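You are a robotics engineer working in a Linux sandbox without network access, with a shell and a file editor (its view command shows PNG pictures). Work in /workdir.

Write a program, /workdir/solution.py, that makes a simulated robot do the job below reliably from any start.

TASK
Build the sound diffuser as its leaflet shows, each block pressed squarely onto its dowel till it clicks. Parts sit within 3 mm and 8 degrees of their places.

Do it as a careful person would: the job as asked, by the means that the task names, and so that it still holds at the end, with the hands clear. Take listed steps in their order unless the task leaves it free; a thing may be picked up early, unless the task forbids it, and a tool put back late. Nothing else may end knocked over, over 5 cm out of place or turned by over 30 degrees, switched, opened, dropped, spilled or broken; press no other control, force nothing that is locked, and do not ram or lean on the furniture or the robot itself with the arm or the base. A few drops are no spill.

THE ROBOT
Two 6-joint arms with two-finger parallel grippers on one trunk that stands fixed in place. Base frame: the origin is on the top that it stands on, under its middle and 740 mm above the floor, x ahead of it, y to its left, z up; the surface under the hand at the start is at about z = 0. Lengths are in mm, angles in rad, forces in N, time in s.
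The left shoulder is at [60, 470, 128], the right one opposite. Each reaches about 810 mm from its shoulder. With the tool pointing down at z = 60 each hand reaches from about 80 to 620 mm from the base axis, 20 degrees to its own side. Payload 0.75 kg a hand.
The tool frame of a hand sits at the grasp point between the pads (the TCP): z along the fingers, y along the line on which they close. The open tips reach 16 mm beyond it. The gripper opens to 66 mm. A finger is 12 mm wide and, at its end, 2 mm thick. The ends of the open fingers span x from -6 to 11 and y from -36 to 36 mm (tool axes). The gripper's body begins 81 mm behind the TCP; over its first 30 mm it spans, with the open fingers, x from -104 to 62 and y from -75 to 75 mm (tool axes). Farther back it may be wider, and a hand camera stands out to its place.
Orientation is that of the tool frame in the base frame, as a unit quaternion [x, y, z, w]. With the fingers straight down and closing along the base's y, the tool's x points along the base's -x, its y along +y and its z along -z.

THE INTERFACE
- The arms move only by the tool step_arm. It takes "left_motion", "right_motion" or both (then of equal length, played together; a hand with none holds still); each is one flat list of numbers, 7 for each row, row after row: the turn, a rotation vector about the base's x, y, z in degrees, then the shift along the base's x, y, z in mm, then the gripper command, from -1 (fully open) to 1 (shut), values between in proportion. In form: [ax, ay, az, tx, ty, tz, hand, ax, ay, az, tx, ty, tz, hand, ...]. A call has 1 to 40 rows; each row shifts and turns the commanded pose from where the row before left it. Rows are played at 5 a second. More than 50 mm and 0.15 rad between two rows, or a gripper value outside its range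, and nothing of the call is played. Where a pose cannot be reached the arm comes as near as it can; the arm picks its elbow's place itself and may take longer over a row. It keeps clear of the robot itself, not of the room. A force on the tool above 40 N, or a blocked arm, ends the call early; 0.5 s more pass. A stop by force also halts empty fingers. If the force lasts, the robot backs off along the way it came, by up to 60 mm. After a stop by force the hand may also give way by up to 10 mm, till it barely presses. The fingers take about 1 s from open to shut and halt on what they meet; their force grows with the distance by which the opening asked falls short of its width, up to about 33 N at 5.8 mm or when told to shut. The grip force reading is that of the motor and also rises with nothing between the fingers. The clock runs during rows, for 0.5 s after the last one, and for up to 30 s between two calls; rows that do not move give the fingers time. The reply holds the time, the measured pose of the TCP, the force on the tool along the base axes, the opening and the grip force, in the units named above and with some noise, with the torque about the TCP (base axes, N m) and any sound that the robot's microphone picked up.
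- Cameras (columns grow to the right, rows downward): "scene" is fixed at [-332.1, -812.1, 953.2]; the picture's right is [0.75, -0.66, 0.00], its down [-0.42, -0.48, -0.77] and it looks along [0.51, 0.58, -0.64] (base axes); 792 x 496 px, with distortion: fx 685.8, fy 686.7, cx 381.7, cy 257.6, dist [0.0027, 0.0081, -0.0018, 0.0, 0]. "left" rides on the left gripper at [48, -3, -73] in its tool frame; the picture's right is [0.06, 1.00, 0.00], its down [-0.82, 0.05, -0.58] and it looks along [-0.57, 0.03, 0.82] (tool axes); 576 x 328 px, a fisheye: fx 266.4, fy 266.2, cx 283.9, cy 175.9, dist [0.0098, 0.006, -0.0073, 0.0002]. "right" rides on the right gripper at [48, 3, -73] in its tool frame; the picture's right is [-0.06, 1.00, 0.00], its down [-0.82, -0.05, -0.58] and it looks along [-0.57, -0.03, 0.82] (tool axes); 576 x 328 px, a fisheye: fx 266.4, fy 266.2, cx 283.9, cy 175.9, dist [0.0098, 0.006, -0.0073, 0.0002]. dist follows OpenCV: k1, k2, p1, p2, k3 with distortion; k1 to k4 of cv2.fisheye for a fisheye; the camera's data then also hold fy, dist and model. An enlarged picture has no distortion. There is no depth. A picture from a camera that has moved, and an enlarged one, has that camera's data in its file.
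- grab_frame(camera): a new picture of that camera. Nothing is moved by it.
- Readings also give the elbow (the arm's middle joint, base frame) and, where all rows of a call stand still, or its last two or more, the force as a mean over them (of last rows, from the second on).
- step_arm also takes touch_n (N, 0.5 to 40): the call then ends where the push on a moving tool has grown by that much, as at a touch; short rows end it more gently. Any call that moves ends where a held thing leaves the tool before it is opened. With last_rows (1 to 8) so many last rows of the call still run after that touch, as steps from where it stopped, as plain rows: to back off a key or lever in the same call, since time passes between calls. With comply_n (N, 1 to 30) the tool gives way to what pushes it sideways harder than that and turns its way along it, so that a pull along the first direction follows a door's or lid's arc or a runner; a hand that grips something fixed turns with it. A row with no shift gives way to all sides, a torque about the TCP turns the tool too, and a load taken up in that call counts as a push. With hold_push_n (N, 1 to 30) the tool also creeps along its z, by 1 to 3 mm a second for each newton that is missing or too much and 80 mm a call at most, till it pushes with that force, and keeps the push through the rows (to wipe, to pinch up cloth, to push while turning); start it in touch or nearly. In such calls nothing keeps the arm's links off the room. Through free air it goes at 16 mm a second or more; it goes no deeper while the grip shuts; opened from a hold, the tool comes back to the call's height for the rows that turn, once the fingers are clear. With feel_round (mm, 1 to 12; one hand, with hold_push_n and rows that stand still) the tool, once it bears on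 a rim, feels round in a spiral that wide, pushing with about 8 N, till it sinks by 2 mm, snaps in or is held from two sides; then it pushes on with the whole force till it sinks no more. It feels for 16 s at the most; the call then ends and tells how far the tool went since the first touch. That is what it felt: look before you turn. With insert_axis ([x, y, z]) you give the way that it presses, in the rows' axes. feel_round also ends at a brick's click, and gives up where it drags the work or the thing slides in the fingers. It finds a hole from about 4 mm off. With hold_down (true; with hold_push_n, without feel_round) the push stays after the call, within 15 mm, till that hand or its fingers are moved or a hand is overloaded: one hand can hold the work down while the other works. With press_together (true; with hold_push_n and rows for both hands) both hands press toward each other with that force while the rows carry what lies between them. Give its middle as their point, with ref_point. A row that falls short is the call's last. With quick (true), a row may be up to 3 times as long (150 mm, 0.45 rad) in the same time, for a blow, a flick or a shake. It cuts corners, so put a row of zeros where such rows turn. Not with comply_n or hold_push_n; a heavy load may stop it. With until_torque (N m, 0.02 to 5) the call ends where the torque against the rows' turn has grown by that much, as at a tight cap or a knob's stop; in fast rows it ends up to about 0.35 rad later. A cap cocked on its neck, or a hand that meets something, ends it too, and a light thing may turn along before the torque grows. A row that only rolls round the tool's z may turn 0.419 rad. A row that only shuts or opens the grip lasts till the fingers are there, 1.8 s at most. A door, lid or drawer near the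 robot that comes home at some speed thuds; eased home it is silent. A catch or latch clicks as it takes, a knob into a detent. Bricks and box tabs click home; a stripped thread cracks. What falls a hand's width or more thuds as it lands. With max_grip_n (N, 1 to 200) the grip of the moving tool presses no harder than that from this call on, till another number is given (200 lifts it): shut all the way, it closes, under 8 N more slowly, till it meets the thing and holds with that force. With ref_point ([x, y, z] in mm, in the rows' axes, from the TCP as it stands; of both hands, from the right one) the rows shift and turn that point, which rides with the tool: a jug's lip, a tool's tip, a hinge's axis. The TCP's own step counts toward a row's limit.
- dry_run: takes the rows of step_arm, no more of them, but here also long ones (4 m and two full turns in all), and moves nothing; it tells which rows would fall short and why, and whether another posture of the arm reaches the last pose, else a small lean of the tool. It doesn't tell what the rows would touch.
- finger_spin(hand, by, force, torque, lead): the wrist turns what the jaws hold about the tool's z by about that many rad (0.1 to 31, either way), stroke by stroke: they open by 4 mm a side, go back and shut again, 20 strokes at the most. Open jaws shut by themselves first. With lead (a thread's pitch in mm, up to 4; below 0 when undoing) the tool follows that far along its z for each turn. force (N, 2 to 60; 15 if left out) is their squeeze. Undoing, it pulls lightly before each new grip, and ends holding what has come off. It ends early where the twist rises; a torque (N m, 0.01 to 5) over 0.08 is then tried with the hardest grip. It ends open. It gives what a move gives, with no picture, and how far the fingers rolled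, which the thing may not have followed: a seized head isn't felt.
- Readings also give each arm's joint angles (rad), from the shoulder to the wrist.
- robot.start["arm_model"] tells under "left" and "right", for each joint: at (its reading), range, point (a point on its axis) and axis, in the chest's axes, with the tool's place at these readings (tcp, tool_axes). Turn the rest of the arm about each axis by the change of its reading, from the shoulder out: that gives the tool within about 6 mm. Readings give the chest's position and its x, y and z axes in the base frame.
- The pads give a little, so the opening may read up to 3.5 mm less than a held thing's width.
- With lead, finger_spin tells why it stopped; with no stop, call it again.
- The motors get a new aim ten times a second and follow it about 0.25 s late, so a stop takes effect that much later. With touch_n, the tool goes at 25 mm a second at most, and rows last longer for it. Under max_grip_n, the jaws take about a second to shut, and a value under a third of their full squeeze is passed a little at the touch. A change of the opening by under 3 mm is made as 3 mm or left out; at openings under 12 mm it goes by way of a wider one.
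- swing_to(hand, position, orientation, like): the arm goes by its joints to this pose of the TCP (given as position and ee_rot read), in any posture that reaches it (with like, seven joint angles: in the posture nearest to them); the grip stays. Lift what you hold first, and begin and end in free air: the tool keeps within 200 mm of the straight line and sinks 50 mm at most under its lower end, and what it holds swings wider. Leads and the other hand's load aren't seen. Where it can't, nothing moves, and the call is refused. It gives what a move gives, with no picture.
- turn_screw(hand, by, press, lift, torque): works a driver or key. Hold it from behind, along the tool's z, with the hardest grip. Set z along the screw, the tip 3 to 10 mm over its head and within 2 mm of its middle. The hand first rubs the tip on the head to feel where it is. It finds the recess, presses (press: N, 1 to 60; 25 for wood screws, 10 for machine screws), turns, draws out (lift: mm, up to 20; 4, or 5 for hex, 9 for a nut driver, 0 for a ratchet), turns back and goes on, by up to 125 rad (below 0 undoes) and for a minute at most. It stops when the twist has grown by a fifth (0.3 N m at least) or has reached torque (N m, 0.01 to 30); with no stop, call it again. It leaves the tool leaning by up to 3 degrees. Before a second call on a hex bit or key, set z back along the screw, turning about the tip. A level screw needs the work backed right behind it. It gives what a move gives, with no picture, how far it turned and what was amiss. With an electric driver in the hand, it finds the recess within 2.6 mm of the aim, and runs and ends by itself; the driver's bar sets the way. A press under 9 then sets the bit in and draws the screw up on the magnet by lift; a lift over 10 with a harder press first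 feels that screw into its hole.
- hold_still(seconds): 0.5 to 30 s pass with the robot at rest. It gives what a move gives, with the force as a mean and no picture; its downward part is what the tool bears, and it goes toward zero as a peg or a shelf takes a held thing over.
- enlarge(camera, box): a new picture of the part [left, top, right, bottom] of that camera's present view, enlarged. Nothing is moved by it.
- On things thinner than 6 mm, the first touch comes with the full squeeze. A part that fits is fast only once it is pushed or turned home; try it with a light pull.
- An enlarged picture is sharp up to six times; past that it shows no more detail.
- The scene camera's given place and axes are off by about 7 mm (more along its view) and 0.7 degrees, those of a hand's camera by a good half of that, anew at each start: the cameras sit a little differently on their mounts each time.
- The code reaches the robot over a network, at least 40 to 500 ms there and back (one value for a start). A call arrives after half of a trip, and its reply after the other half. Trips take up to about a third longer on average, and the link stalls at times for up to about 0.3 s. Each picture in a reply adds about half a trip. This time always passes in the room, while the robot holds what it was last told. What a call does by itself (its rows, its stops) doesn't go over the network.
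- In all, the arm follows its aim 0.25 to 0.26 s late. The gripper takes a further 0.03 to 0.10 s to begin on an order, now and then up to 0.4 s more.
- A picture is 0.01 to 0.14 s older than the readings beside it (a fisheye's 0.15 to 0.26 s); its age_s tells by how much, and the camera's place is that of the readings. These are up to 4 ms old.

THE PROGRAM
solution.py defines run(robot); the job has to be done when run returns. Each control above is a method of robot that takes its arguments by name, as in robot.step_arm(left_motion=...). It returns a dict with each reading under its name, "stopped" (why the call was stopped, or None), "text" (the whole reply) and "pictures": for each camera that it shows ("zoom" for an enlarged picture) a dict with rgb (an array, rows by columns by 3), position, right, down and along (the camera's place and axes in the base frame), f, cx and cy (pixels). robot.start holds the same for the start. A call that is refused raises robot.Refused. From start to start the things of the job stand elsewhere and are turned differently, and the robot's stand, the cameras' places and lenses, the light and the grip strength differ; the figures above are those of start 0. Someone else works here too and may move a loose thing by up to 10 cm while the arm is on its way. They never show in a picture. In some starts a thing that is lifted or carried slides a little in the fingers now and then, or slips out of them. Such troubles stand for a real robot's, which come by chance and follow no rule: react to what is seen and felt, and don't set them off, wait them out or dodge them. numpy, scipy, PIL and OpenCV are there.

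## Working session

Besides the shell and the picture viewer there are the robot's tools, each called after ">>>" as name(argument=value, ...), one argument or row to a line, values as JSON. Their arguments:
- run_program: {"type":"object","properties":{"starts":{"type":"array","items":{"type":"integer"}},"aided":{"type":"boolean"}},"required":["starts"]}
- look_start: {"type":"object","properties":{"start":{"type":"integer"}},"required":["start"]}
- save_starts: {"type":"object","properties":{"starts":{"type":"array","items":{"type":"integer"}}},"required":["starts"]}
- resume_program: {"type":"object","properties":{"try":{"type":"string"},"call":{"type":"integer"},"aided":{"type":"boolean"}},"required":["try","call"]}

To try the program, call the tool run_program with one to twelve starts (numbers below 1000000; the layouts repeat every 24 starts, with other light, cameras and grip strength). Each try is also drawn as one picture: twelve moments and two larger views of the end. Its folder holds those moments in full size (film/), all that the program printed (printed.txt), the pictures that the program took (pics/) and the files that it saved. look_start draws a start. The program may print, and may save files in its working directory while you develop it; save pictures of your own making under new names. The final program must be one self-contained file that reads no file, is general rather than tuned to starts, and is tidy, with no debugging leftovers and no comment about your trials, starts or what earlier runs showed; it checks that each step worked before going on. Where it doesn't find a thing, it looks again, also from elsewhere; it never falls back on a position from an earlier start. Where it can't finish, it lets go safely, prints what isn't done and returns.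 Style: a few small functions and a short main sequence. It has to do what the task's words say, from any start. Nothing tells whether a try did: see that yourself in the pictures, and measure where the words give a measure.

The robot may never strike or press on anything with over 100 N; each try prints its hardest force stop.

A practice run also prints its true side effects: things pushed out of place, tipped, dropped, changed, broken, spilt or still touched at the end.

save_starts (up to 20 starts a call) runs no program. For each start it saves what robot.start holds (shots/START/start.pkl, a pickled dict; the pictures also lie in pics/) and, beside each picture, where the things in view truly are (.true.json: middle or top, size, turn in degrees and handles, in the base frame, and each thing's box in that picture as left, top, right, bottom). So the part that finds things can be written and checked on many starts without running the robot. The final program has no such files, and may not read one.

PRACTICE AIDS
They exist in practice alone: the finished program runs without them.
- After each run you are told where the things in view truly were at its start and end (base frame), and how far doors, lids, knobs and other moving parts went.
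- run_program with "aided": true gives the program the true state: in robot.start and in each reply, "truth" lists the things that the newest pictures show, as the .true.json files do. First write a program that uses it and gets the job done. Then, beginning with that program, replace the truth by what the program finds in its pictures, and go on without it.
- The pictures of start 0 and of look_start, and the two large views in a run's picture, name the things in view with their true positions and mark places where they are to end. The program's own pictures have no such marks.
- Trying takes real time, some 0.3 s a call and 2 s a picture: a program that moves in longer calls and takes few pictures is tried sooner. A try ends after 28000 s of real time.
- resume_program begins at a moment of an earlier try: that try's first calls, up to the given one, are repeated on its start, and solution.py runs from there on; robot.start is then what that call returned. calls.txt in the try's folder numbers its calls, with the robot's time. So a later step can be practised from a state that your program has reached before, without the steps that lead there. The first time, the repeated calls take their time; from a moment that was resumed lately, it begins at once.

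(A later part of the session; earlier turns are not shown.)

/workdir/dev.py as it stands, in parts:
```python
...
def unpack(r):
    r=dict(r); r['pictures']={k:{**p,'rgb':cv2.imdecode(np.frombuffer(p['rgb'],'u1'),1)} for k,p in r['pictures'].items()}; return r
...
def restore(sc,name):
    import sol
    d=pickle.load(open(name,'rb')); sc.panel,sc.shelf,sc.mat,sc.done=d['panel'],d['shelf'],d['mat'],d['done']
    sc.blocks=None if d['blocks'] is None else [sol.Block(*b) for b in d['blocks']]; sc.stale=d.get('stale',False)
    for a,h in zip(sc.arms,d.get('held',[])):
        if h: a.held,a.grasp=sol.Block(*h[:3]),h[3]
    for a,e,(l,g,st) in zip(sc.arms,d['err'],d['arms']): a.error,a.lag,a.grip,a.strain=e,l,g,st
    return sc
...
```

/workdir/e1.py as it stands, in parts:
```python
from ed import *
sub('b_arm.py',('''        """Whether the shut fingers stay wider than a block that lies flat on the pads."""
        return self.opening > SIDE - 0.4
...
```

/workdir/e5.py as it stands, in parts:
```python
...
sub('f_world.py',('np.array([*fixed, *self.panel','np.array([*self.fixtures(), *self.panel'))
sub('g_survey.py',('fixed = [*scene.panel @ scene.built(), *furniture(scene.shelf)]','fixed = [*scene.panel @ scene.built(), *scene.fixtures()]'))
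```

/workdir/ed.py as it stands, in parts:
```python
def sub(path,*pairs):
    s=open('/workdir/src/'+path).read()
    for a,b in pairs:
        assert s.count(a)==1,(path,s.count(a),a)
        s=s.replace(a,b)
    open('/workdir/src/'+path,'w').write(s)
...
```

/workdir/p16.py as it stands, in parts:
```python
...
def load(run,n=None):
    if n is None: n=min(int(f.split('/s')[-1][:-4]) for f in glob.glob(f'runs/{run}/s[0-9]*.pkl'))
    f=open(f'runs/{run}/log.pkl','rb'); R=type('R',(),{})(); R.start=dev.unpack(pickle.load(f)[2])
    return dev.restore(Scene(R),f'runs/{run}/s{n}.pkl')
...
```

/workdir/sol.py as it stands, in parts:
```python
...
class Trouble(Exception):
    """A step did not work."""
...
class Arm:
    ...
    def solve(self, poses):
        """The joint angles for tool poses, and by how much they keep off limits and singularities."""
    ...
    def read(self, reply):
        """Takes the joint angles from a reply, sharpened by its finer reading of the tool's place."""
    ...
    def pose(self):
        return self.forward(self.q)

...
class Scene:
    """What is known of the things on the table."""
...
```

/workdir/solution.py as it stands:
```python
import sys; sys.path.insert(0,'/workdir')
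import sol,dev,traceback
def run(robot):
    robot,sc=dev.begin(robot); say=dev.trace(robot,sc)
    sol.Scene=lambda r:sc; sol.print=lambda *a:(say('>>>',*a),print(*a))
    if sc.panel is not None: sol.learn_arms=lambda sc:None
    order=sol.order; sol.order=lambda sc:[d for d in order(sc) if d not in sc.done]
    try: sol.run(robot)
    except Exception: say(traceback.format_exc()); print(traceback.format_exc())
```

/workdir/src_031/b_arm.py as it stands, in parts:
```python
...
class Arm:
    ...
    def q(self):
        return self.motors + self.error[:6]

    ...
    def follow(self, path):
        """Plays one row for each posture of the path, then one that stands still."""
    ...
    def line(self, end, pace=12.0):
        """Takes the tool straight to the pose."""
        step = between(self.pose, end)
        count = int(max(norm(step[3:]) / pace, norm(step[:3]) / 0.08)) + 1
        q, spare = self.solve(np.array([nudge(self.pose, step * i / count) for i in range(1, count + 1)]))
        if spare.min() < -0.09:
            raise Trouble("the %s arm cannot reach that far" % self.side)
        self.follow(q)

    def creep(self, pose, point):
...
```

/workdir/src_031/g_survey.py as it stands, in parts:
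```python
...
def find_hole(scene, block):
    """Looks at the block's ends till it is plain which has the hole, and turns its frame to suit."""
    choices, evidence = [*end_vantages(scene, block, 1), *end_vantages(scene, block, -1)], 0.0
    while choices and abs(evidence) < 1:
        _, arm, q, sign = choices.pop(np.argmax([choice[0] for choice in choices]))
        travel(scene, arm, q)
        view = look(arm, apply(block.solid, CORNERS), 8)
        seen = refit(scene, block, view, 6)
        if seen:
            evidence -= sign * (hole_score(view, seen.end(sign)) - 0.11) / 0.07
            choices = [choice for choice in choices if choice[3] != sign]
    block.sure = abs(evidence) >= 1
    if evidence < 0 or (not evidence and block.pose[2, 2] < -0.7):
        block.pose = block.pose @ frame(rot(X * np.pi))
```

View /tmp/h.png

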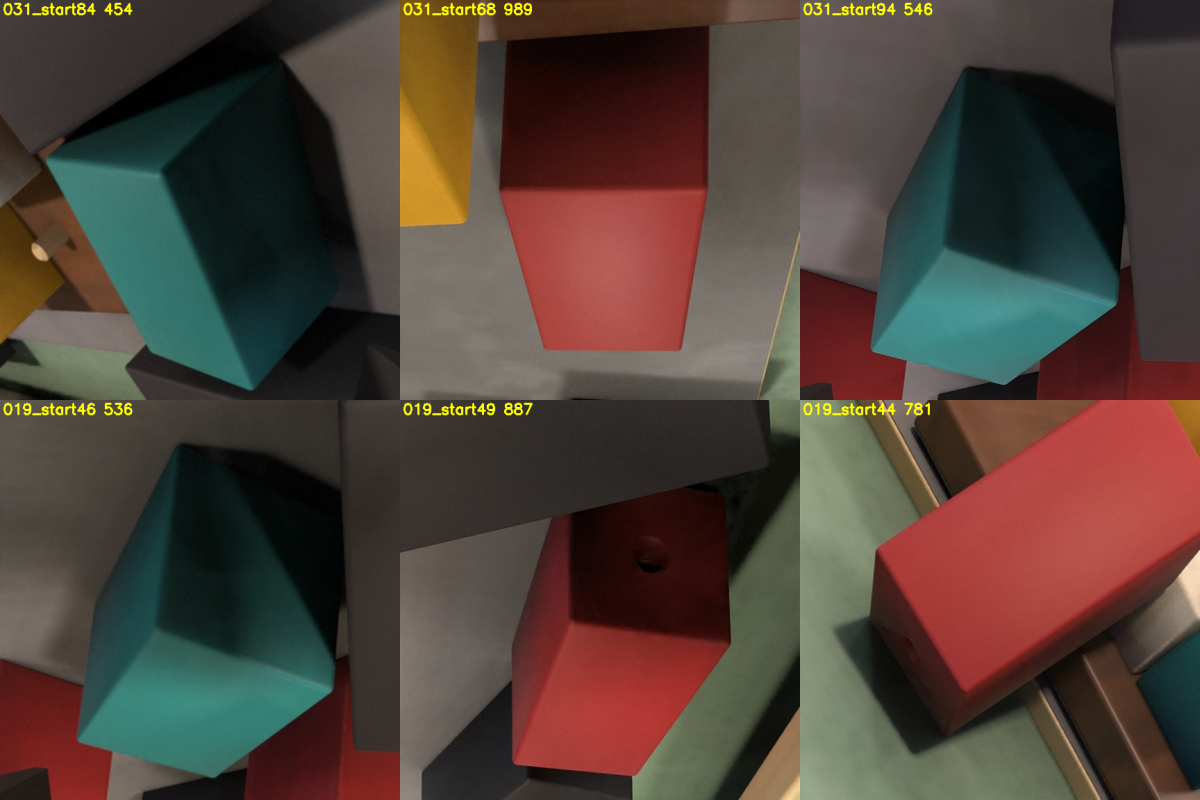

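```bash
cd /workdir; cat > /tmp/d.py <<'E'
import sys; sys.path.insert(0,'/workdir')
from sol import *; import dev,pickle,glob
np.set_printoptions(suppress=True,linewidth=250,precision=2)
run='031_start84'; f=open(f'runs/{run}/log.pkl','rb'); R=type('R',(),{})(); R.start=dev.unpack(pickle.load(f)[2]); sc=dev.restore(Scene(R),f'runs/{run}/s1451.pkl')
arm=sc.arms[0]; print(arm.range.T)
for i in range(1,1466):
    n,k,r=pickle.load(f)
    if i>1451 and 'right_motion' in k:
        arm.read(r); q,s=arm.solve(arm.pose); print(i,arm.pose[:3,3].round(1),arm.q,round(s,2),arm.opening)
E
python3 /tmp/d.py
```

```text
[[-3.05 -1.82  0.03 -3.05 -1.83 -3.05]
 [ 3.05  1.22  3.11  3.05  2.2   3.05]]
1452 [ 266.3 -441.7  299.5] [ 0.14 -0.47  1.78  0.    1.82 -0.25] 0.28 65.9
1454 [165.1 120.3 173.1] [ 1.43  0.88  0.39 -0.1   1.64  0.34] -0.06 65.9
1456 [164.8 121.3 169.1] [ 1.43  0.85  0.44 -0.1   1.6   0.38] -0.0 65.9
1457 [161.5 121.6 158.5] [ 1.43  0.83  0.52 -0.1   1.55  0.38] 0.07 65.9
1458 [161.2 120.7 149.6] [ 1.43  0.81  0.59 -0.1   1.5   0.38] 0.15 65.9
1459 [162.1 120.7 139.5] [ 1.43  0.8   0.65 -0.1   1.46  0.4 ] 0.2 65.9
1460 [162.4 120.6 129.6] [ 1.43  0.79  0.71 -0.11  1.41  0.4 ] 0.26 65.9
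1461 [162.2 120.2 121.3] [ 1.43  0.79  0.72 -0.11  1.4   0.4 ] 0.28 65.9
1462 [162.2 122.7 112.8] [ 1.43  0.8   0.74 -0.11  1.37  0.4 ] 0.29 65.9
1463 [162.1 121.9 110.6] [ 1.43  0.8   0.75 -0.11  1.37  0.4 ] 0.3 43.2
1464 [162.1 122.1 110.4] [ 1.43  0.79  0.76 -0.11  1.36  0.4 ] 0.31 43.2
```

```bash
cd /workdir; cat > /tmp/e.py <<'E'
import sys; sys.path.insert(0,'/workdir')
from ed import *
sub('g_survey.py',("- 0.11) / 0.07","- 0.145) / 0.105"))
sub('b_arm.py',('"""Takes the tool straight to the pose."""','"""Takes the tool straight toward the pose, as far as it reaches."""'),
('''        if spare.min() < -0.09:
            raise Trouble("the %s arm cannot reach that far" % self.side)
        self.follow(q)
''','''        self.follow(q[np.minimum.accumulate(spare) > -0.09])
'''))
E
python3 /tmp/e.py; ./build.sh; awk 'length>120{print FILENAME": "FNR}' sol.py; python3 - <<'E'
import ast,re
s=open('/workdir/sol.py').read(); t=ast.parse(s)
names=[n.name for n in ast.walk(t) if isinstance(n,(ast.FunctionDef,ast.ClassDef))]
for n in t.body:
    if isinstance(n,ast.Assign): names+=[x.id for x in ast.walk(n.targets[0]) if isinstance(x,ast.Name)]
    if isinstance(n,(ast.Import,ast.ImportFrom)): names+=[(a.asname or a.name) for a in n.names]
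print([n for n in names if len(re.findall(r'\b%s\b'%n,s))<2])
print(len(s.splitlines()), max((n.end_lineno-n.lineno+1,n.name) for n in ast.walk(t) if isinstance(n,ast.FunctionDef)))
E
cat src/c_view.py src/d_panel.py
```

```text
[]
1698 (27, 'find_blocks')

# ---------------------------------------------------------------- pictures

def camera_pose(picture):
    return frame(rot(rotvec(np.array([picture["right"], picture["down"], picture["along"]]).T)), picture["position"])


class View:
    """An enlarged, and so undistorted, picture with the true pose of its camera."""

    def __init__(self, picture, arm):
        self.arm, self.f, self.centre = arm, picture["f"], np.array([picture["cx"], picture["cy"]])
        self.rgb = cv2.GaussianBlur(np.asarray(picture["rgb"], np.float32), (0, 0), 0.7)
        self.size = np.array(self.rgb.shape[1::-1])
        self.level = cv2.GaussianBlur(cv2.resize(self.rgb, None, None, 0.25, 0.25, cv2.INTER_AREA), (0, 0), 1.5) + 12
        self.light = np.percentile(np.log(self.level).mean(-1), 58)
        self.motors, self.opening = arm.motors, arm.opening
        self.mount = inv(arm.nominal(arm.motors)) @ camera_pose(picture)
        self.update()

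    def update(self):
        """Applies the arm's present calibration."""
        self.tool = self.arm.forward(self.motors + self.arm.error[:6])
        self.pose = self.tool @ nudge(self.mount, self.arm.error[12:])
        self.hand = self.tool @ gripper(self.opening)[:2 * len(FINGER) + 1]
        self.hand[:, :3, :3] *= 1 + 1.5 / norm(self.hand[:, :3, :3], axis=1, keepdims=True)

    @cached_property
    def free(self):
        """1 for the pixels that the hand does not cover."""
        rays = plane((0, 0), self.size, self.f, 4.0) - (*self.centre - 1.5, 0)
        covered = hidden(self.eye, apply(self.pose, rays.reshape(-1, 3) * 5), self.hand).reshape(rays.shape[:2])
        return cv2.erode(np.float32(~covered), np.ones((3, 3)), borderValue=0)

    @property
    def eye(self):
        return self.pose[:3, 3]

    def pixels(self, points, pose=None):
        local = apply(inv(self.pose if pose is None else pose), points)
        return self.f * local[..., :2] / np.maximum(local[..., 2:], 1) + self.centre

    def sees(self, points, boxes=(), margin=3):
        pixels = self.pixels(points)
        inside = np.all((pixels > margin) & (pixels < self.size - 1 - margin), -1)
        inside[inside] = ~hidden(self.eye, points[inside], [*self.hand, *boxes])
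        return inside

    def sample(self, image, pixels):
        flat = np.float32((pixels + 0.5) * len(image) / self.size[1] - 0.5).reshape(-1, pixels.shape[-2], 2)
        values = cv2.remap(image, flat, None, cv2.INTER_LINEAR, borderMode=cv2.BORDER_REPLICATE)
        return values.reshape(pixels.shape[:-1] + image.shape[2:])

    def colours(self, points):
        """The logarithms of red, green and blue where the points show, less the picture's usual lightness."""
        return np.log(self.sample(self.rgb, self.pixels(points)) + 12) - np.float32(self.light)


def look(arm, points=None, pad=12):
    """An enlarged picture by the hand's camera of the part of its view in which the points lie."""
    lens = arm.robot.start["pictures"][arm.side]
    size = np.array(lens["rgb"].shape[1::-1])
    low, high = size * (0.22, 0), size * (0.78, 0.62)
    if points is not None:
        local = apply(inv(arm.pose @ arm.mount), np.reshape(points, (-1, 3)))
        across = norm(local[:, :2], axis=1, keepdims=True) + 1e-9
        pixels = lens["f"] * local[:, :2] / across * np.arctan2(across, local[:, 2:]) + (lens["cx"], lens["cy"])
        low = np.clip(pixels.min(0) - pad, size * (0.12, 0), size * (0.88, 1) - 50)
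        high = np.clip(pixels.max(0) + pad, low + 50, size * (0.88, 1))
    reply = arm.robot.enlarge(camera=arm.side, box=[int(v) for v in (*low, *high)])
    return View(reply["pictures"]["zoom"], arm)


CORNERS = np.array(list(itertools.product((-1.0, 1.0), repeat=3)))


def outline(view, shape, others=(), step=3.0):
    """Points on the edges of a box that the view shows, and the direction of the edge at each."""
    eye, points, along = apply(inv(shape), view.eye), [], []
    for k in range(3):
        i, j = (k + 1) % 3, (k + 2) % 3
        length = norm(shape[:3, k])
        for si, sj in itertools.product((-1, 1), repeat=2):
            if eye[i] * si > 1.05 or eye[j] * sj > 1.05:
                edge = np.zeros((max(int(2 * length / step), 2), 3))
                edge[:, k] = np.linspace(-1, 1, len(edge)) * max(1 - 3 / length, 0.3)
                edge[:, i], edge[:, j] = si, sj
                points.append(apply(shape, edge))
                along.append(np.tile(shape[:3, k] / length, (len(edge), 1)))
    points, along = np.concatenate(points), np.concatenate(along)
    toward = view.eye - points
    seen = view.sees(points + 1.5 * toward / norm(toward, axis=1, keepdims=True), others)
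    return points[seen], along[seen]


class Edges:
    """How strong an edge the pictures show at each offset across points of a model's edges.

    Steps of the model are given in the axes of the frame `pivot`, and turn about its origin."""

    def __init__(self, sightings, pivot, reach):
        self.offsets = np.arange(-reach, reach + 0.01, 0.25)        # mm at the point's distance
        strength, slopes = [np.zeros((0, len(self.offsets)))], [np.zeros((0, 6))]
        for view, points, along in sightings:
            if len(points):
                ray = points - view.eye
                normal = np.cross(along, ray)
                normal /= norm(normal, axis=1, keepdims=True) + 1e-9
                strength.append(self.profiles(view, points, along, normal))
                slopes.append(np.c_[np.cross(points - pivot[:3, 3], normal) @ pivot[:3, :3], normal @ pivot[:3, :3]])
        self.strength, self.slopes = np.concatenate(strength), np.concatenate(slopes)

    def profiles(self, view, points, along, normal):
        places = points[:, None] + normal[:, None] * self.offsets[:, None]
        pixels = view.pixels(places)
        across = view.pixels(points + normal * 0.5) - view.pixels(points - normal * 0.5)
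        across = across[:, None] / (norm(across, axis=1)[:, None, None] + 1e-9)
        lengthwise = (view.pixels(points + along * 0.5) - view.pixels(points - along * 0.5))[:, None]
        change = sum(side * view.sample(view.rgb, pixels + side * across + t * lengthwise)
                     for side in (-1, 1) for t in (-1.2, 0, 1.2)) / 3 / view.sample(view.level, pixels)
        grey = change.mean(-1, keepdims=True)
        size = np.sqrt(grey[..., 0] ** 2 + 2 * np.mean((change - grey) ** 2, -1))
        return size / (size + 0.12)

    def score(self, steps):
        """For each step, how strong the edges are on which it puts the points."""
        every, total = len(self.slopes) // 400 + 1, np.zeros(len(steps))
        steps = np.asfortranarray(steps * 4, np.float32)
        for strength, slope in zip(gaussian_filter1d(self.strength[::every], 2, mode="nearest"), self.slopes[::every]):
            total += strength.take((steps @ np.float32(slope) + len(strength) / 2).astype(int), mode="clip")
        return total

    def refine(self, step, spread, start=np.zeros(6)):
        """Weighted least squares on the nearest strong edges; `spread` is the prior about `start`."""
        for width in (1.2, 0.8, 0.8, 0.6, 0.6, 0.6):
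            near = np.exp(-0.5 * ((self.offsets - (self.slopes @ step)[:, None]) / width) ** 2)
            pull = self.strength ** 4 * near
            peak = pull.argmax(1)
            close = self.strength ** 4 * np.exp(-0.5 * ((self.offsets - self.offsets[peak, None]) / 0.7) ** 2)
            found = close @ self.offsets / (close.sum(1) + 1e-12)
            weight = np.minimum(self.strength[np.arange(len(peak)), peak] / 0.4, 1) ** 2
            weight = weight / (1 + ((found - self.slopes @ step) / (0.6 * width)) ** 2) ** 2
            normal = self.slopes.T @ (self.slopes * weight[:, None]) + np.diag(1 / spread ** 2)
            step = np.linalg.solve(normal, self.slopes.T @ (weight * found) + start / spread ** 2)
        return step, weight


def steps_over(**ranges):
    """All combinations of the given turns (rx, ry, rz) and shifts (x, y, z), as steps for nudge."""
    return np.array(list(itertools.product(*(ranges.get(name, [0.0]) for name in ("rx", "ry", "rz", "x", "y", "z")))))


def fit_edges(sight, pose, axes, search, spread, reach):
    """Moves a model onto the edges in the pictures. `sight(pose)` lists (view, points, directions).

    Returns the pose and the share of the model's edge points that lie on an edge."""
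    for first in (True, False):
        pivot = frame(axes, pose[:3, 3])
        edges = Edges(sight(pose), pivot, reach if first else 2.5)
        if len(edges.slopes) < 12:
            return pose, 0.0
        step = search[edges.score(search).argmax()] if first else np.zeros(6)
        step, weight = edges.refine(step, np.array(spread), step if first else np.zeros(6))
        pose = pivot @ nudge(np.eye(4), step) @ inv(pivot) @ pose
    return pose, float(weight.mean())


# ---------------------------------------------------------------- the panel

BOARD = box((-135, -103, -30), (135, 87, -DOWEL_HEIGHT))
LABEL = np.array([[x, y, -DOWEL_HEIGHT] for x in range(-36, 37, 6) for y in (-95, -85)], float)
CIRCLE = np.array([[np.cos(a), np.sin(a), 0] for a in np.arange(32) * np.pi / 16])


def plane(low, high, height, step):
    """Level points in rows (y) and columns (x)."""
    x, y = np.meshgrid(np.arange(low[0], high[0], step), np.arange(low[1], high[1], step))
    return np.stack([x, y, np.full(x.shape, height)], -1).astype(float)


def bright_spots(view, around, reach):
    """The places of small light things on brown ground, taken to lie as high as the dowel tips."""
    points = plane(around - reach, around + reach, MAT + 31, 1.0)
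    image = view.colours(points)
    ground = cv2.GaussianBlur(cv2.morphologyEx(image, cv2.MORPH_OPEN, np.ones((15, 15))), (0, 0), 4)
    spots = cv2.GaussianBlur(np.clip(image - ground, 0, 0.5)[..., 1], (0, 0), 2)
    found = points[(spots == maximum_filter(spots, 15)) & (spots > 0.12) & (ground[..., 0] - ground[..., 1] > 0.08)]
    return found[view.sees(found)]


def fit_points(view, pose, points, pixels, scale):
    def residuals(step):
        return (view.pixels(apply(nudge(pose, step), points)) - pixels).ravel()
    fit = least_squares(residuals, np.zeros(6), x_scale=[0.01] * 3 + [1] * 3, loss="soft_l1", f_scale=scale)
    return nudge(pose, fit.x), norm(fit.fun.reshape(-1, 2), axis=1)


def dowel_pixels(view, panel):
    """The pixel of each dowel's tip, sought near where it should be, and whether it is clearly there."""
    near = plane((-2.4, -2.4), (2.5, 2.5), 0.0, 0.15).reshape(-1, 3)
    pixels, clear = [], []
    for dowel in DOWELS:
        middles = dowel + near[:, None] - 1.5 * Z
        inner, outer = (view.colours(apply(panel, middles + CIRCLE * radius))[..., 1] for radius in (3.4, 4.6))
        contrast = np.clip(inner - outer, -0.1, 0.5).mean(1)
        weight = np.clip(contrast - contrast.max() + 0.02, 0, None)
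        pixels.append(view.pixels(apply(panel, dowel + weight @ near / weight.sum())))
        clear.append(contrast.max() > 0.12)
    return np.array(pixels), np.array(clear) & view.sees(apply(panel, DOWELS))


def find_dowels(view, around, reach):
    """The bare panel's pose (but for a half turn), its dowels' pixels, and which of them show."""
    spots = bright_spots(view, np.array(around[:2]), reach)
    guesses = [frame(rot(Z * np.arctan2(b[1] - a[1], b[0] - a[0]) + Z * turn), a) @ shift(-dowel)
               for a, b in itertools.combinations(spots, 2) if abs(norm(a - b) - PITCH) < 8
               for turn in (0, np.pi / 2) for dowel in DOWELS[6:9]]

    def nearest(pose):
        distance = norm(apply(pose, DOWELS)[:, None] - spots, axis=2)
        return distance.argmin(1), distance.min(1)

    for panel in sorted(guesses, key=lambda pose: np.minimum(nearest(pose)[1], 15).sum())[:6]:
        index, distance = nearest(panel)
        matched = distance < 15
        if matched.sum() < 13:
            continue
        panel, _ = fit_points(view, panel, DOWELS[matched], view.pixels(spots[index[matched]]), 1.0)
        for _ in range(2):
            pixels, clear = dowel_pixels(view, panel)
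            if clear.sum() >= 13:
                panel, off = fit_points(view, panel, DOWELS[clear], pixels[clear], 0.3)
                clear[clear] = off < 1.0
        if clear.sum() >= 13 and panel[2, 2] > 0.97:
            return panel, pixels, clear
    return None


def label_lead(view, panel):
    """How much more the strip for the FRONT label stands out than the same strip at the back."""
    def contrast(turn):
        points = apply(panel @ frame(rot(Z * turn)), np.r_[LABEL, LABEL + 85 * X, LABEL - 85 * X, LABEL + 20 * Y])
        green = np.where(view.sees(points), view.colours(points)[:, 1], np.nan)
        strip, wood = np.split(green, [len(LABEL)])
        if min(np.isfinite(strip).sum(), np.isfinite(wood).sum()) < 8:
            return 0.0
        return np.nanmedian(strip) - np.nanmedian(wood)
    return contrast(0) - contrast(np.pi)


def calibrate(arms, panel, sightings):
    """Fits the arms' errors and the panel's pose to the dowels' pixels in all views so far."""
    spread = np.r_[0.02, 0.01, 0.01, 0.05, 0.03, 0.035, 0.007, 0.007, 1e-4, 5, 3, 1, [0.004] * 3, [4.0] * 3]
    level = frame(rot(Z * np.arctan2(panel[1, 0], panel[0, 0])), (*panel[:2, 3], MAT + 31))
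    scale = np.r_[0.01, 0.01, 0.3, 50, 50, 1.5, spread, spread]

    def residuals(x):
        values, result = x * scale, [x]
        points = apply(nudge(level, values[:6]), DOWELS)
        for arm, error in zip(arms, values[6:].reshape(2, -1)):
            mine = [s for s in sightings if s[0].arm is arm]
            if mine:
                arm.error = error
                tools = arm.forward(np.array([s[0].motors for s in mine]) + error[:6])
                for tool, (view, pixels, clear) in zip(tools, mine):
                    off = (view.pixels(points, tool @ nudge(view.mount, error[12:])) - pixels)[clear] / view.f
                    result += [off.mean(0) / 0.001, (off - off.mean(0)).ravel() / 0.0008]
        return np.concatenate(result)

    start = np.r_[np.zeros(6), arms[0].error, arms[1].error] / scale
    fit = least_squares(residuals, start, method="lm")
    values = fit.x * scale
    for arm, error in zip(arms, values[6:].reshape(2, -1)):
        arm.error = error
    return nudge(level, values[:6]), float(np.sqrt(np.mean(fit.fun ** 2)))
```

```bash
cd /workdir; cp sol.py solution.py; cp sol.py sol032.py; rm -rf src_032; cp -r src src_032; grep -n -i -E "open\(|pickle|truth|import dev|workdir" solution.py
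```

```text
(no output)
```

>>> run_program(
  starts=[72,74,76,77,79,80,81,82,62,63],
)

```text
start 72: the program ran to its end; ended at 1849 s after 1167 calls; force stops 0; side effects: none; picture: runs/032_start72/film.png
truly, at the start (base frame, mm): diffuser panel middle [382.0, -97.0, 25.0], turned 26.0 degrees; red diffuser block middle [468.0, 210.0, 31.0], turned 141.0 degrees; yellow diffuser block middle [320.0, -351.0, 34.0], turned 121.0 degrees; black diffuser block middle [490.0, 101.0, 31.0], turned 44.0 degrees; white diffuser block middle [257.0, 159.0, 24.0], turned 94.0 degrees; teal diffuser block middle [397.0, -282.0, 44.0], turned -99.0 degrees; white diffuser block middle [356.0, 299.0, 24.0], turned 11.0 degrees; black diffuser block middle [477.0, -283.0, 64.0], turned -88.0 degrees; teal diffuser block middle [262.0, 278.0, 31.0], turned 130.0 degrees; red diffuser block middle [502.0, -357.0, 31.0], turned -3.0 degrees; yellow diffuser block middle [381.0, -463.0, 34.0], turned 97.0 degrees; teal diffuser block middle [423.0, -364.0, 31.0], turned 106.0 degrees; white diffuser block middle [320.0, 208.0, 24.0], turned -92.0 degrees; yellow diffuser block middle [317.0, -282.0, 34.0], turned -97.0 degrees; black diffuser block middle [398.0, 101.0, 31.0], turned 140.0 degrees; red diffuser block middle [386.0, 187.0, 31.0], turned -58.0 degrees
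truly, at the end (base frame, mm): diffuser panel middle [382.0, -95.0, 25.0], turned 27.0 degrees; red diffuser block middle [419.0, -67.0, 72.0], turned 116.0 degrees; black diffuser block middle [337.0, -108.0, 82.0], turned 116.0 degrees; white diffuser block middle [399.0, -26.0, 42.0], turned 26.0 degrees; teal diffuser block middle [440.0, -5.0, 62.0], turned -155.0 degrees; white diffuser block middle [358.0, -149.0, 42.0], turned -64.0 degrees; black diffuser block middle [440.0, -108.0, 82.0], turned -154.0 degrees; teal diffuser block middle [316.0, -170.0, 62.0], turned -64.0 degrees; red diffuser block middle [275.0, -87.0, 72.0], turned 26.0 degrees; yellow diffuser block middle [461.0, -46.0, 52.0], turned 26.0 degrees; teal diffuser block middle [378.0, -87.0, 62.0], turned -64.0 degrees; white diffuser block middle [296.0, -129.0, 42.0], turned -153.0 degrees; yellow diffuser block middle [399.0, -129.0, 52.0], turned -154.0 degrees; black diffuser block middle [358.0, -46.0, 82.0], turned -63.0 degrees; red diffuser block middle [481.0, -88.0, 72.0], turned 25.0 degrees; pink polishing cloth middle [312.0, 486.0, 18.0], its own corners [[302.0, 598.0, 1.0], [319.0, 504.0, 1.0], [401.0, 428.0, 1.0], [214.0, 471.0, 1.0]], 32% lying open
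15 of 15 blocks have clicked home.

start 74: the program ran to its end; ended at 1911 s after 1115 calls; force stops 0; side effects: none; picture: runs/032_start74/film.png
truly, at the start (base frame, mm): diffuser panel middle [375.0, -80.0, 25.0], turned -90.0 degrees; red diffuser block middle [458.0, 262.0, 31.0], turned -4.0 degrees; yellow diffuser block middle [350.0, -358.0, 34.0], turned -66.0 degrees; black diffuser block middle [385.0, 114.0, 31.0], turned 13.0 degrees; white diffuser block middle [242.0, 127.0, 24.0], turned 87.0 degrees; teal diffuser block middle [329.0, -433.0, 31.0], turned 74.0 degrees; white diffuser block middle [369.0, 330.0, 24.0], turned 127.0 degrees; black diffuser block middle [467.0, -259.0, 31.0], turned -114.0 degrees; teal diffuser block middle [462.0, 331.0, 31.0], turned 111.0 degrees; red diffuser block middle [475.0, -365.0, 54.0], turned -98.0 degrees; yellow diffuser block middle [498.0, -455.0, 34.0], turned -93.0 degrees; teal diffuser block middle [387.0, -262.0, 31.0], turned -59.0 degrees; white diffuser block middle [297.0, 214.0, 24.0], turned -98.0 degrees; yellow diffuser block middle [315.0, -285.0, 34.0], turned -97.0 degrees; black diffuser block middle [482.0, 187.0, 31.0], turned 3.0 degrees; red diffuser block middle [230.0, 247.0, 31.0], turned -166.0 degrees
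truly, at the end (base frame, mm): diffuser panel middle [374.0, -81.0, 25.0], turned -90.0 degrees; red diffuser block middle [336.0, -173.0, 72.0], turned 1.0 degrees; yellow diffuser block middle [336.0, -81.0, 52.0], turned 90.0 degrees; black diffuser block middle [428.0, -81.0, 82.0], turned 0.0 degrees; white diffuser block middle [382.0, 11.0, 42.0], turned 0.0 degrees; teal diffuser block middle [382.0, -81.0, 62.0], turned 178.0 degrees; white diffuser block middle [336.0, -35.0, 42.0], turned 0.0 degrees; black diffuser block middle [336.0, -127.0, 82.0], turned 180.0 degrees; teal diffuser block middle [336.0, 11.0, 62.0], turned -89.0 degrees; red diffuser block middle [428.0, 11.0, 72.0], turned -90.0 degrees; yellow diffuser block middle [382.0, -173.0, 52.0], turned -91.0 degrees; teal diffuser block middle [428.0, -173.0, 62.0], turned 0.0 degrees; white diffuser block middle [428.0, -127.0, 42.0], turned 90.0 degrees; yellow diffuser block middle [428.0, -35.0, 52.0], turned 0.0 degrees; black diffuser block middle [382.0, -35.0, 82.0], turned -179.0 degrees; red diffuser block middle [382.0, -127.0, 72.0], turned -179.0 degrees
15 of 15 blocks have clicked home.

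start 76: the program ran to its end; ended at 2141 s after 1311 calls; force stops 0; side effects: none; picture: runs/032_start76/film.png
truly, at the start (base frame, mm): diffuser panel middle [420.0, 90.0, 23.0], turned 93.0 degrees; red diffuser block middle [431.0, 360.0, 54.0], turned -99.0 degrees; yellow diffuser block middle [466.0, -360.0, 30.0], turned 93.0 degrees; black diffuser block middle [425.0, 474.0, 31.0], turned 72.0 degrees; white diffuser block middle [183.0, 254.0, 24.0], turned 118.0 degrees; teal diffuser block middle [286.0, -260.0, 31.0], turned 165.0 degrees; white diffuser block middle [247.0, 464.0, 24.0], turned -41.0 degrees; black diffuser block middle [424.0, -99.0, 31.0], turned -7.0 degrees; teal diffuser block middle [367.0, 404.0, 31.0], turned 70.0 degrees; red diffuser block middle [441.0, -210.0, 54.0], turned -97.0 degrees; yellow diffuser block middle [363.0, -291.0, 34.0], turned -81.0 degrees; teal diffuser block middle [442.0, -290.0, 44.0], turned -86.0 degrees; white diffuser block middle [280.0, 277.0, 24.0], turned -125.0 degrees; yellow diffuser block middle [280.0, -133.0, 34.0], turned -96.0 degrees; black diffuser block middle [453.0, 297.0, 31.0], turned -7.0 degrees; red diffuser block middle [365.0, 314.0, 31.0], turned 48.0 degrees
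truly, at the end (base frame, mm): diffuser panel middle [419.0, 95.0, 23.0], turned 92.0 degrees; red diffuser block middle [369.0, 2.0, 72.0], turned -177.0 degrees; yellow diffuser block middle [409.0, 187.0, 51.0], turned 2.0 degrees; black diffuser block middle [457.0, 143.0, 81.0], turned -177.0 degrees; white diffuser block middle [415.0, 3.0, 41.0], turned 93.0 degrees; teal diffuser block middle [412.0, 95.0, 61.0], turned 92.0 degrees; white diffuser block middle [364.0, 139.0, 42.0], turned -178.0 degrees; black diffuser block middle [366.0, 94.0, 82.0], turned -177.0 degrees; teal diffuser block middle [363.0, 185.0, 62.0], turned -88.0 degrees; red diffuser block middle [455.0, 189.0, 71.0], turned -178.0 degrees; yellow diffuser block middle [367.0, 48.0, 52.0], turned -88.0 degrees; teal diffuser block middle [461.0, 5.0, 61.0], turned -88.0 degrees; white diffuser block middle [459.0, 51.0, 41.0], turned -177.0 degrees; yellow diffuser block middle [458.0, 97.0, 51.0], turned 3.0 degrees; black diffuser block middle [414.0, 49.0, 81.0], turned -88.0 degrees; red diffuser block middle [411.0, 141.0, 71.0], turned 2.0 degrees
15 of 15 blocks have clicked home.

start 77: the program ran to its end; ended at 1820 s after 1276 calls; force stops 0; side effects: none; picture: runs/032_start77/film.png
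truly, at the start (base frame, mm): diffuser panel middle [416.0, -57.0, 25.0], turned -175.0 degrees; red diffuser block middle [324.0, 336.0, 31.0], turned -120.0 degrees; yellow diffuser block middle [358.0, -326.0, 34.0], turned -156.0 degrees; black diffuser block middle [478.0, 344.0, 64.0], turned -88.0 degrees; white diffuser block middle [248.0, 101.0, 24.0], turned -6.0 degrees; teal diffuser block middle [410.0, -227.0, 44.0], turned -98.0 degrees; white diffuser block middle [508.0, 217.0, 24.0], turned 6.0 degrees; black diffuser block middle [490.0, -226.0, 64.0], turned -87.0 degrees; teal diffuser block middle [336.0, 251.0, 31.0], turned -110.0 degrees; red diffuser block middle [423.0, -401.0, 31.0], turned -47.0 degrees; yellow diffuser block middle [342.0, -409.0, 34.0], turned 112.0 degrees; teal diffuser block middle [505.0, -370.0, 31.0], turned -22.0 degrees; white diffuser block middle [239.0, 192.0, 24.0], turned 166.0 degrees; yellow diffuser block middle [326.0, -244.0, 34.0], turned -99.0 degrees; black diffuser block middle [445.0, 246.0, 31.0], turned 79.0 degrees; red diffuser block middle [415.0, 151.0, 31.0], turned 119.0 degrees
truly, at the end (base frame, mm): diffuser panel middle [412.0, -62.0, 25.0], turned -175.0 degrees; red diffuser block middle [317.0, -32.0, 72.0], turned 5.0 degrees; yellow diffuser block middle [409.0, -24.0, 52.0], turned -85.0 degrees; black diffuser block middle [363.0, -28.0, 82.0], turned -85.0 degrees; white diffuser block middle [504.0, -62.0, 42.0], turned -86.0 degrees; teal diffuser block middle [500.0, -16.0, 62.0], turned -86.0 degrees; white diffuser block middle [371.0, -120.0, 42.0], turned -174.0 degrees; black diffuser block middle [459.0, -66.0, 82.0], turned -176.0 degrees; teal diffuser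 block middle [413.0, -70.0, 62.0], turned 5.0 degrees; red diffuser block middle [508.0, -108.0, 72.0], turned -174.0 degrees; yellow diffuser block middle [321.0, -78.0, 52.0], turned 95.0 degrees; teal diffuser block middle [325.0, -123.0, 62.0], turned -85.0 degrees; white diffuser block middle [455.0, -20.0, 42.0], turned 5.0 degrees; yellow diffuser block middle [462.0, -112.0, 52.0], turned 5.0 degrees; black diffuser block middle [417.0, -116.0, 82.0], turned 6.0 degrees; red diffuser block middle [367.0, -74.0, 72.0], turned -85.0 degrees
Setback: the right arm stopped in row 7 (right hand): the held thing left the tool; the commanded pose is now the measured one
15 of 15 blocks have clicked home.

start 79: the program ran to its end; ended at 1707 s after 1152 calls; force stops 0; side effects: none; picture: runs/032_start79/film.png
truly, at the start (base frame, mm): diffuser panel middle [397.0, 11.0, 25.0], turned -180.0 degrees; red diffuser block middle [499.0, 315.0, 31.0], turned -14.0 degrees; yellow diffuser block middle [410.0, -264.0, 34.0], turned -93.0 degrees; black diffuser block middle [489.0, 413.0, 31.0], turned 77.0 degrees; white diffuser block middle [288.0, 224.0, 24.0], turned 95.0 degrees; teal diffuser block middle [460.0, -187.0, 31.0], turned -79.0 degrees; white diffuser block middle [338.0, 400.0, 24.0], turned 103.0 degrees; black diffuser block middle [472.0, -283.0, 31.0], turned -79.0 degrees; teal diffuser block middle [405.0, 308.0, 44.0], turned -96.0 degrees; red diffuser block middle [446.0, -393.0, 31.0], turned -102.0 degrees; yellow diffuser block middle [363.0, -375.0, 34.0], turned 107.0 degrees; teal diffuser block middle [271.0, -331.0, 31.0], turned -46.0 degrees; white diffuser block middle [260.0, 324.0, 24.0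], turned -130.0 degrees; yellow diffuser block middle [313.0, -169.0, 34.0], turned -172.0 degrees; black diffuser block middle [481.0, 224.0, 64.0], turned -84.0 degrees; red diffuser block middle [464.0, 149.0, 31.0], turned 167.0 degrees
truly, at the end (base frame, mm): diffuser panel middle [397.0, 10.0, 25.0], turned -180.0 degrees; red diffuser block middle [351.0, 2.0, 72.0], turned -90.0 degrees; yellow diffuser block middle [305.0, 2.0, 52.0], turned -179.0 degrees; black diffuser block middle [351.0, 48.0, 82.0], turned -179.0 degrees; white diffuser block middle [443.0, 49.0, 42.0], turned -179.0 degrees; teal diffuser block middle [305.0, -44.0, 62.0], turned -90.0 degrees; white diffuser block middle [489.0, 3.0, 42.0], turned 91.0 degrees; black diffuser block middle [397.0, -44.0, 82.0], turned 1.0 degrees; teal diffuser block middle [489.0, 49.0, 62.0], turned 0.0 degrees; red diffuser block middle [305.0, 48.0, 72.0], turned 90.0 degrees; yellow diffuser block middle [397.0, 48.0, 52.0], turned -180.0 degrees; teal diffuser block middle [397.0, 2.0, 62.0], turned -180.0 degrees; white diffuser block middle [351.0, -44.0, 42.0], turned -180.0 degrees; yellow diffuser block middle [443.0, -43.0, 52.0], turned 91.0 degrees; black diffuser block middle [443.0, 3.0, 82.0], turned -91.0 degrees; red diffuser block middle [489.0, -43.0, 72.0], turned -90.0 degrees
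Setback: the teal block is no longer where it was
15 of 15 blocks have clicked home.

start 80: the program ran to its end; ended at 1748 s after 1234 calls; force stops 0; side effects: none; picture: runs/032_start80/film.png
truly, at the start (base frame, mm): diffuser panel middle [365.0, -109.0, 25.0], turned -178.0 degrees; red diffuser block middle [370.0, 32.0, 31.0], turned -29.0 degrees; yellow diffuser block middle [323.0, -446.0, 34.0], turned -49.0 degrees; black diffuser block middle [360.0, 150.0, 31.0], turned 164.0 degrees; white diffuser block middle [217.0, 135.0, 24.0], turned 114.0 degrees; teal diffuser block middle [387.0, -366.0, 31.0], turned -173.0 degrees; white diffuser block middle [299.0, 275.0, 24.0], turned 43.0 degrees; black diffuser block middle [475.0, -285.0, 64.0], turned -88.0 degrees; teal diffuser block middle [393.0, 250.0, 31.0], turned 12.0 degrees; red diffuser block middle [506.0, -371.0, 31.0], turned 14.0 degrees; yellow diffuser block middle [396.0, -498.0, 34.0], turned 153.0 degrees; teal diffuser block middle [495.0, -453.0, 31.0], turned -25.0 degrees; white diffuser block middle [217.0, 58.0, 24.0], turned 59.0 degrees; yellow diffuser block middle [344.0, -273.0, 34.0], turned 149.0 degrees; black diffuser block middle [462.0, 84.0, 31.0], turned 104.0 degrees; red diffuser block middle [479.0, 193.0, 31.0], turned 104.0 degrees
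truly, at the end (base frame, mm): diffuser panel middle [365.0, -109.0, 25.0], turned -177.0 degrees; red diffuser block middle [459.0, -159.0, 72.0], turned 3.0 degrees; yellow diffuser block middle [273.0, -122.0, 52.0], turned -177.0 degrees; black diffuser block middle [317.0, -73.0, 82.0], turned 2.0 degrees; white diffuser block middle [409.0, -69.0, 42.0], turned 3.0 degrees; teal diffuser block middle [455.0, -67.0, 62.0], turned -88.0 degrees; white diffuser block middle [321.0, -165.0, 42.0], turned -87.0 degrees; black diffuser block middle [411.0, -115.0, 82.0], turned 2.0 degrees; teal diffuser block middle [365.0, -117.0, 62.0], turned 93.0 degrees; red diffuser block middle [319.0, -119.0, 72.0], turned 3.0 degrees; yellow diffuser block middle [413.0, -161.0, 52.0], turned -178.0 degrees; teal diffuser block middle [275.0, -168.0, 62.0], turned -87.0 degrees; white diffuser block middle [457.0, -113.0, 42.0], turned -87.0 degrees; yellow diffuser block middle [363.0, -71.0, 52.0], turned 93.0 degrees; black diffuser block middle [367.0, -163.0, 82.0], turned 93.0 degrees; red diffuser block middle [271.0, -76.0, 72.0], turned 3.0 degrees
Setback: the fingers missed the teal block
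15 of 15 blocks have clicked home.

start 81: the program ran to its end; ended at 1694 s after 1220 calls; force stops 0; side effects: none; picture: runs/032_start81/film.png
truly, at the start (base frame, mm): diffuser panel middle [362.0, -11.0, 25.0], turned 171.0 degrees; red diffuser block middle [499.0, 410.0, 27.0], turned 90.0 degrees; yellow diffuser block middle [316.0, -387.0, 34.0], turned -162.0 degrees; black diffuser block middle [382.0, 370.0, 31.0], turned 96.0 degrees; white diffuser block middle [315.0, 175.0, 24.0], turned -94.0 degrees; teal diffuser block middle [383.0, -199.0, 31.0], turned 71.0 degrees; white diffuser block middle [473.0, 263.0, 24.0], turned -60.0 degrees; black diffuser block middle [508.0, -325.0, 31.0], turned -15.0 degrees; teal diffuser block middle [275.0, 334.0, 31.0], turned -28.0 degrees; red diffuser block middle [392.0, -319.0, 31.0], turned 16.0 degrees; yellow diffuser block middle [414.0, -413.0, 34.0], turned 72.0 degrees; teal diffuser block middle [501.0, -426.0, 31.0], turned -6.0 degrees; white diffuser block middle [246.0, 168.0, 24.0], turned 173.0 degrees; yellow diffuser block middle [315.0, -235.0, 34.0], turned -97.0 degrees; black diffuser block middle [475.0, 175.0, 64.0], turned -81.0 degrees; red diffuser block middle [394.0, 230.0, 31.0], turned 153.0 degrees
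truly, at the end (base frame, mm): diffuser panel middle [357.0, -13.0, 25.0], turned 173.0 degrees; red diffuser block middle [271.0, 36.0, 72.0], turned -97.0 degrees; yellow diffuser block middle [396.0, -73.0, 52.0], turned -98.0 degrees; black diffuser block middle [316.0, 30.0, 82.0], turned 172.0 degrees; white diffuser block middle [408.0, 19.0, 42.0], turned -98.0 degrees; teal diffuser block middle [453.0, 13.0, 62.0], turned -98.0 degrees; white diffuser block middle [305.0, -61.0, 42.0], turned -7.0 degrees; black diffuser block middle [350.0, -67.0, 82.0], turned -97.0 degrees; teal diffuser block middle [259.0, -55.0, 62.0], turned -8.0 degrees; red diffuser block middle [310.0, -15.0, 72.0], turned 173.0 degrees; yellow diffuser block middle [265.0, -9.0, 52.0], turned 83.0 degrees; white diffuser block middle [447.0, -33.0, 42.0], turned 172.0 degrees; yellow diffuser block middle [362.0, 24.0, 52.0], turned -99.0 degrees; black diffuser block middle [402.0, -27.0, 82.0], turned 171.0 degrees; red diffuser block middle [441.0, -79.0, 72.0], turned 173.0 degrees; pink polishing cloth middle [312.0, 536.0, 18.0], its own corners [[302.0, 648.0, 1.0], [319.0, 554.0, 1.0], [401.0, 478.0, 1.0], [214.0, 521.0, 1.0]], 32% lying open
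Setback: the red block is no longer where it was
15 of 15 blocks have clicked home.

start 82: the program ran to its end; ended at 1787 s after 1233 calls; force stops 0; side effects: none; picture: runs/032_start82/film.png
truly, at the start (base frame, mm): diffuser panel middle [362.0, 65.0, 25.0], turned 11.0 degrees; red diffuser block middle [459.0, 378.0, 31.0], turned -57.0 degrees; yellow diffuser block middle [370.0, -199.0, 34.0], turned 180.0 degrees; black diffuser block middle [443.0, 497.0, 31.0], turned 110.0 degrees; white diffuser block middle [201.0, 392.0, 24.0], turned 177.0 degrees; teal diffuser block middle [288.0, -248.0, 31.0], turned 152.0 degrees; white diffuser block middle [338.0, 488.0, 24.0], turned -97.0 degrees; black diffuser block middle [437.0, -124.0, 64.0], turned -87.0 degrees; teal diffuser block middle [358.0, 373.0, 31.0], turned -105.0 degrees; red diffuser block middle [459.0, -266.0, 31.0], turned 20.0 degrees; yellow diffuser block middle [387.0, -267.0, 34.0], turned 110.0 degrees; teal diffuser block middle [265.0, -315.0, 31.0], turned -144.0 degrees; white diffuser block middle [229.0, 308.0, 24.0], turned -21.0 degrees; yellow diffuser block middle [290.0, -176.0, 34.0], turned 92.0 degrees; black diffuser block middle [431.0, 286.0, 64.0], turned -80.0 degrees; red diffuser block middle [347.0, 234.0, 31.0], turned -1.0 degrees
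truly, at the end (base frame, mm): diffuser panel middle [361.0, 66.0, 25.0], turned 12.0 degrees; red diffuser block middle [260.0, 101.0, 72.0], turned -78.0 degrees; yellow diffuser block middle [369.0, 29.0, 52.0], turned 101.0 degrees; black diffuser block middle [350.0, 119.0, 82.0], turned -78.0 degrees; white diffuser block middle [269.0, 56.0, 42.0], turned 12.0 degrees; teal diffuser block middle [279.0, 10.0, 62.0], turned 11.0 degrees; white diffuser block middle [395.0, 128.0, 42.0], turned 100.0 degrees; black diffuser block middle [314.0, 65.0, 82.0], turned 12.0 degrees; teal diffuser block middle [359.0, 74.0, 62.0], turned 102.0 degrees; red diffuser block middle [405.0, 83.0, 72.0], turned 102.0 degrees; yellow diffuser block middle [305.0, 110.0, 52.0], turned -78.0 degrees; teal diffuser block middle [440.0, 138.0, 62.0], turned 101.0 degrees; white diffuser block middle [324.0, 20.0, 42.0], turned 11.0 degrees; yellow diffuser block middle [450.0, 93.0, 52.0], turned -169.0 degrees; black diffuser block middle [414.0, 38.0, 82.0], turned -79.0 degrees; red diffuser block middle [459.0, 48.0, 72.0], turned -168.0 degrees
Setback: the left arm stopped in row 6 (left hand): the held thing left the tool; the commanded pose is now the measured one
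Setback: the left arm stopped in row 7 (left hand): the held thing left the tool; the commanded pose is now the measured one
15 of 15 blocks have clicked home.

start 62: the program ran to its end; ended at 1637 s after 1110 calls; force stops 0; side effects: none; picture: runs/032_start62/film.png
truly, at the start (base frame, mm): diffuser panel middle [377.0, 26.0, 25.0], turned -90.0 degrees; red diffuser block middle [479.0, 280.0, 31.0], turned 142.0 degrees; yellow diffuser block middle [378.0, -256.0, 34.0], turned 145.0 degrees; black diffuser block middle [486.0, 432.0, 31.0], turned 54.0 degrees; white diffuser block middle [259.0, 340.0, 24.0], turned 44.0 degrees; teal diffuser block middle [395.0, -158.0, 31.0], turned 101.0 degrees; white diffuser block middle [338.0, 389.0, 24.0], turned -176.0 degrees; black diffuser block middle [478.0, -179.0, 64.0], turned -88.0 degrees; teal diffuser block middle [396.0, 311.0, 44.0], turned -93.0 degrees; red diffuser block middle [467.0, -299.0, 31.0], turned -108.0 degrees; yellow diffuser block middle [295.0, -358.0, 34.0], turned 180.0 degrees; teal diffuser block middle [412.0, -388.0, 31.0], turned -54.0 degrees; white diffuser block middle [252.0, 212.0, 24.0], turned 26.0 degrees; yellow diffuser block middle [318.0, -179.0, 34.0], turned -97.0 degrees; black diffuser block middle [495.0, 201.0, 31.0], turned -33.0 degrees; red diffuser block middle [396.0, 231.0, 54.0], turned -86.0 degrees
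truly, at the end (base frame, mm): diffuser panel middle [376.0, 27.0, 25.0], turned -89.0 degrees; red diffuser block middle [429.0, 120.0, 72.0], turned 91.0 degrees; yellow diffuser block middle [338.0, 27.0, 52.0], turned -89.0 degrees; black diffuser block middle [384.0, 73.0, 82.0], turned 1.0 degrees; white diffuser block middle [338.0, 73.0, 42.0], turned -89.0 degrees; teal diffuser block middle [384.0, 27.0, 62.0], turned -179.0 degrees; white diffuser block middle [431.0, -18.0, 42.0], turned 91.0 degrees; black diffuser block middle [430.0, 28.0, 82.0], turned 0.0 degrees; teal diffuser block middle [431.0, -64.0, 62.0], turned -179.0 degrees; red diffuser block middle [339.0, -65.0, 72.0], turned -179.0 degrees; yellow diffuser block middle [385.0, -65.0, 52.0], turned -89.0 degrees; teal diffuser block middle [337.0, 119.0, 62.0], turned -179.0 degrees; white diffuser block middle [383.0, 119.0, 42.0], turned 1.0 degrees; yellow diffuser block middle [430.0, 74.0, 52.0], turned 1.0 degrees; black diffuser block middle [339.0, -19.0, 82.0], turned -89.0 degrees; red diffuser block middle [385.0, -19.0, 72.0], turned 0.0 degrees
15 of 15 blocks have clicked home.

start 63: the program ran to its end; ended at 1781 s after 1166 calls; force stops 0; side effects: none; picture: runs/032_start63/film.png
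truly, at the start (base frame, mm): diffuser panel middle [431.0, -103.0, 25.0], turned 90.0 degrees; red diffuser block middle [483.0, 195.0, 54.0], turned -101.0 degrees; yellow diffuser block middle [354.0, -496.0, 34.0], turned -166.0 degrees; black diffuser block middle [484.0, 275.0, 64.0], turned -90.0 degrees; white diffuser block middle [321.0, 118.0, 24.0], turned -95.0 degrees; teal diffuser block middle [315.0, -370.0, 31.0], turned 53.0 degrees; white diffuser block middle [380.0, 281.0, 24.0], turned 152.0 degrees; black diffuser block middle [491.0, -328.0, 31.0], turned -106.0 degrees; teal diffuser block middle [369.0, 180.0, 31.0], turned 171.0 degrees; red diffuser block middle [391.0, -385.0, 31.0], turned 6.0 degrees; yellow diffuser block middle [465.0, -471.0, 34.0], turned 118.0 degrees; teal diffuser block middle [285.0, -458.0, 31.0], turned -110.0 degrees; white diffuser block middle [245.0, 189.0, 24.0], turned 153.0 degrees; yellow diffuser block middle [313.0, -291.0, 34.0], turned -98.0 degrees; black diffuser block middle [503.0, 344.0, 28.0], turned 86.0 degrees; red diffuser block middle [401.0, 117.0, 54.0], turned -87.0 degrees
truly, at the end (base frame, mm): diffuser panel middle [433.0, -100.0, 25.0], turned 92.0 degrees; red diffuser block middle [424.0, -55.0, 72.0], turned -88.0 degrees; yellow diffuser block middle [422.0, -9.0, 52.0], turned -178.0 degrees; black diffuser block middle [470.0, -53.0, 82.0], turned -88.0 degrees; white diffuser block middle [473.0, -145.0, 42.0], turned -178.0 degrees; teal diffuser block middle [474.0, -191.0, 62.0], turned 92.0 degrees; white diffuser block middle [428.0, -193.0, 42.0], turned -178.0 degrees; black diffuser block middle [427.0, -147.0, 82.0], turned -89.0 degrees; teal diffuser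 block middle [376.0, -10.0, 62.0], turned -88.0 degrees; red diffuser block middle [382.0, -194.0, 72.0], turned -88.0 degrees; yellow diffuser block middle [381.0, -148.0, 52.0], turned -178.0 degrees; teal diffuser block middle [425.0, -101.0, 62.0], turned -178.0 degrees; white diffuser block middle [378.0, -56.0, 42.0], turned -179.0 degrees; yellow diffuser block middle [471.0, -99.0, 52.0], turned 92.0 degrees; black diffuser block middle [379.0, -102.0, 82.0], turned -178.0 degrees; red diffuser block middle [468.0, -7.0, 72.0], turned -179.0 degrees
15 of 15 blocks have clicked home.
```

```bash
cd /workdir; ls runs/032_start72 runs/032_start72/film; ls runs/032_start72/pics | tail -4; python3 -c "
import cv2
for r in (72,81):
    import glob
    for f in sorted(glob.glob(f'runs/032_start{r}/film/*'))[-3:]: 
        im=cv2.imread(f); print(f, None if im is None else im.shape)
"
```

```text
runs/032_start72:
calls.txt
film
film.png
pics
printed.txt
solution.py

runs/032_start72/film:
00_0s.png
01_63s.png
02_111s.png
03_203s.png
04_312s.png
05_430s.png
06_662s.png
07_870s.png
08_1071s.png
09_1325s.png
10_1551s.png
11_1849s.png
970_zoom.json
970_zoom.png
971_zoom.json
971_zoom.png
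runs/032_start72/film/09_1325s.png (400, 640, 3)
runs/032_start72/film/10_1551s.png (400, 640, 3)
runs/032_start72/film/11_1849s.png (400, 640, 3)
runs/032_start81/film/09_1203s.png (400, 640, 3)
runs/032_start81/film/10_1480s.png (400, 640, 3)
runs/032_start81/film/11_1694s.png (400, 640, 3)
```

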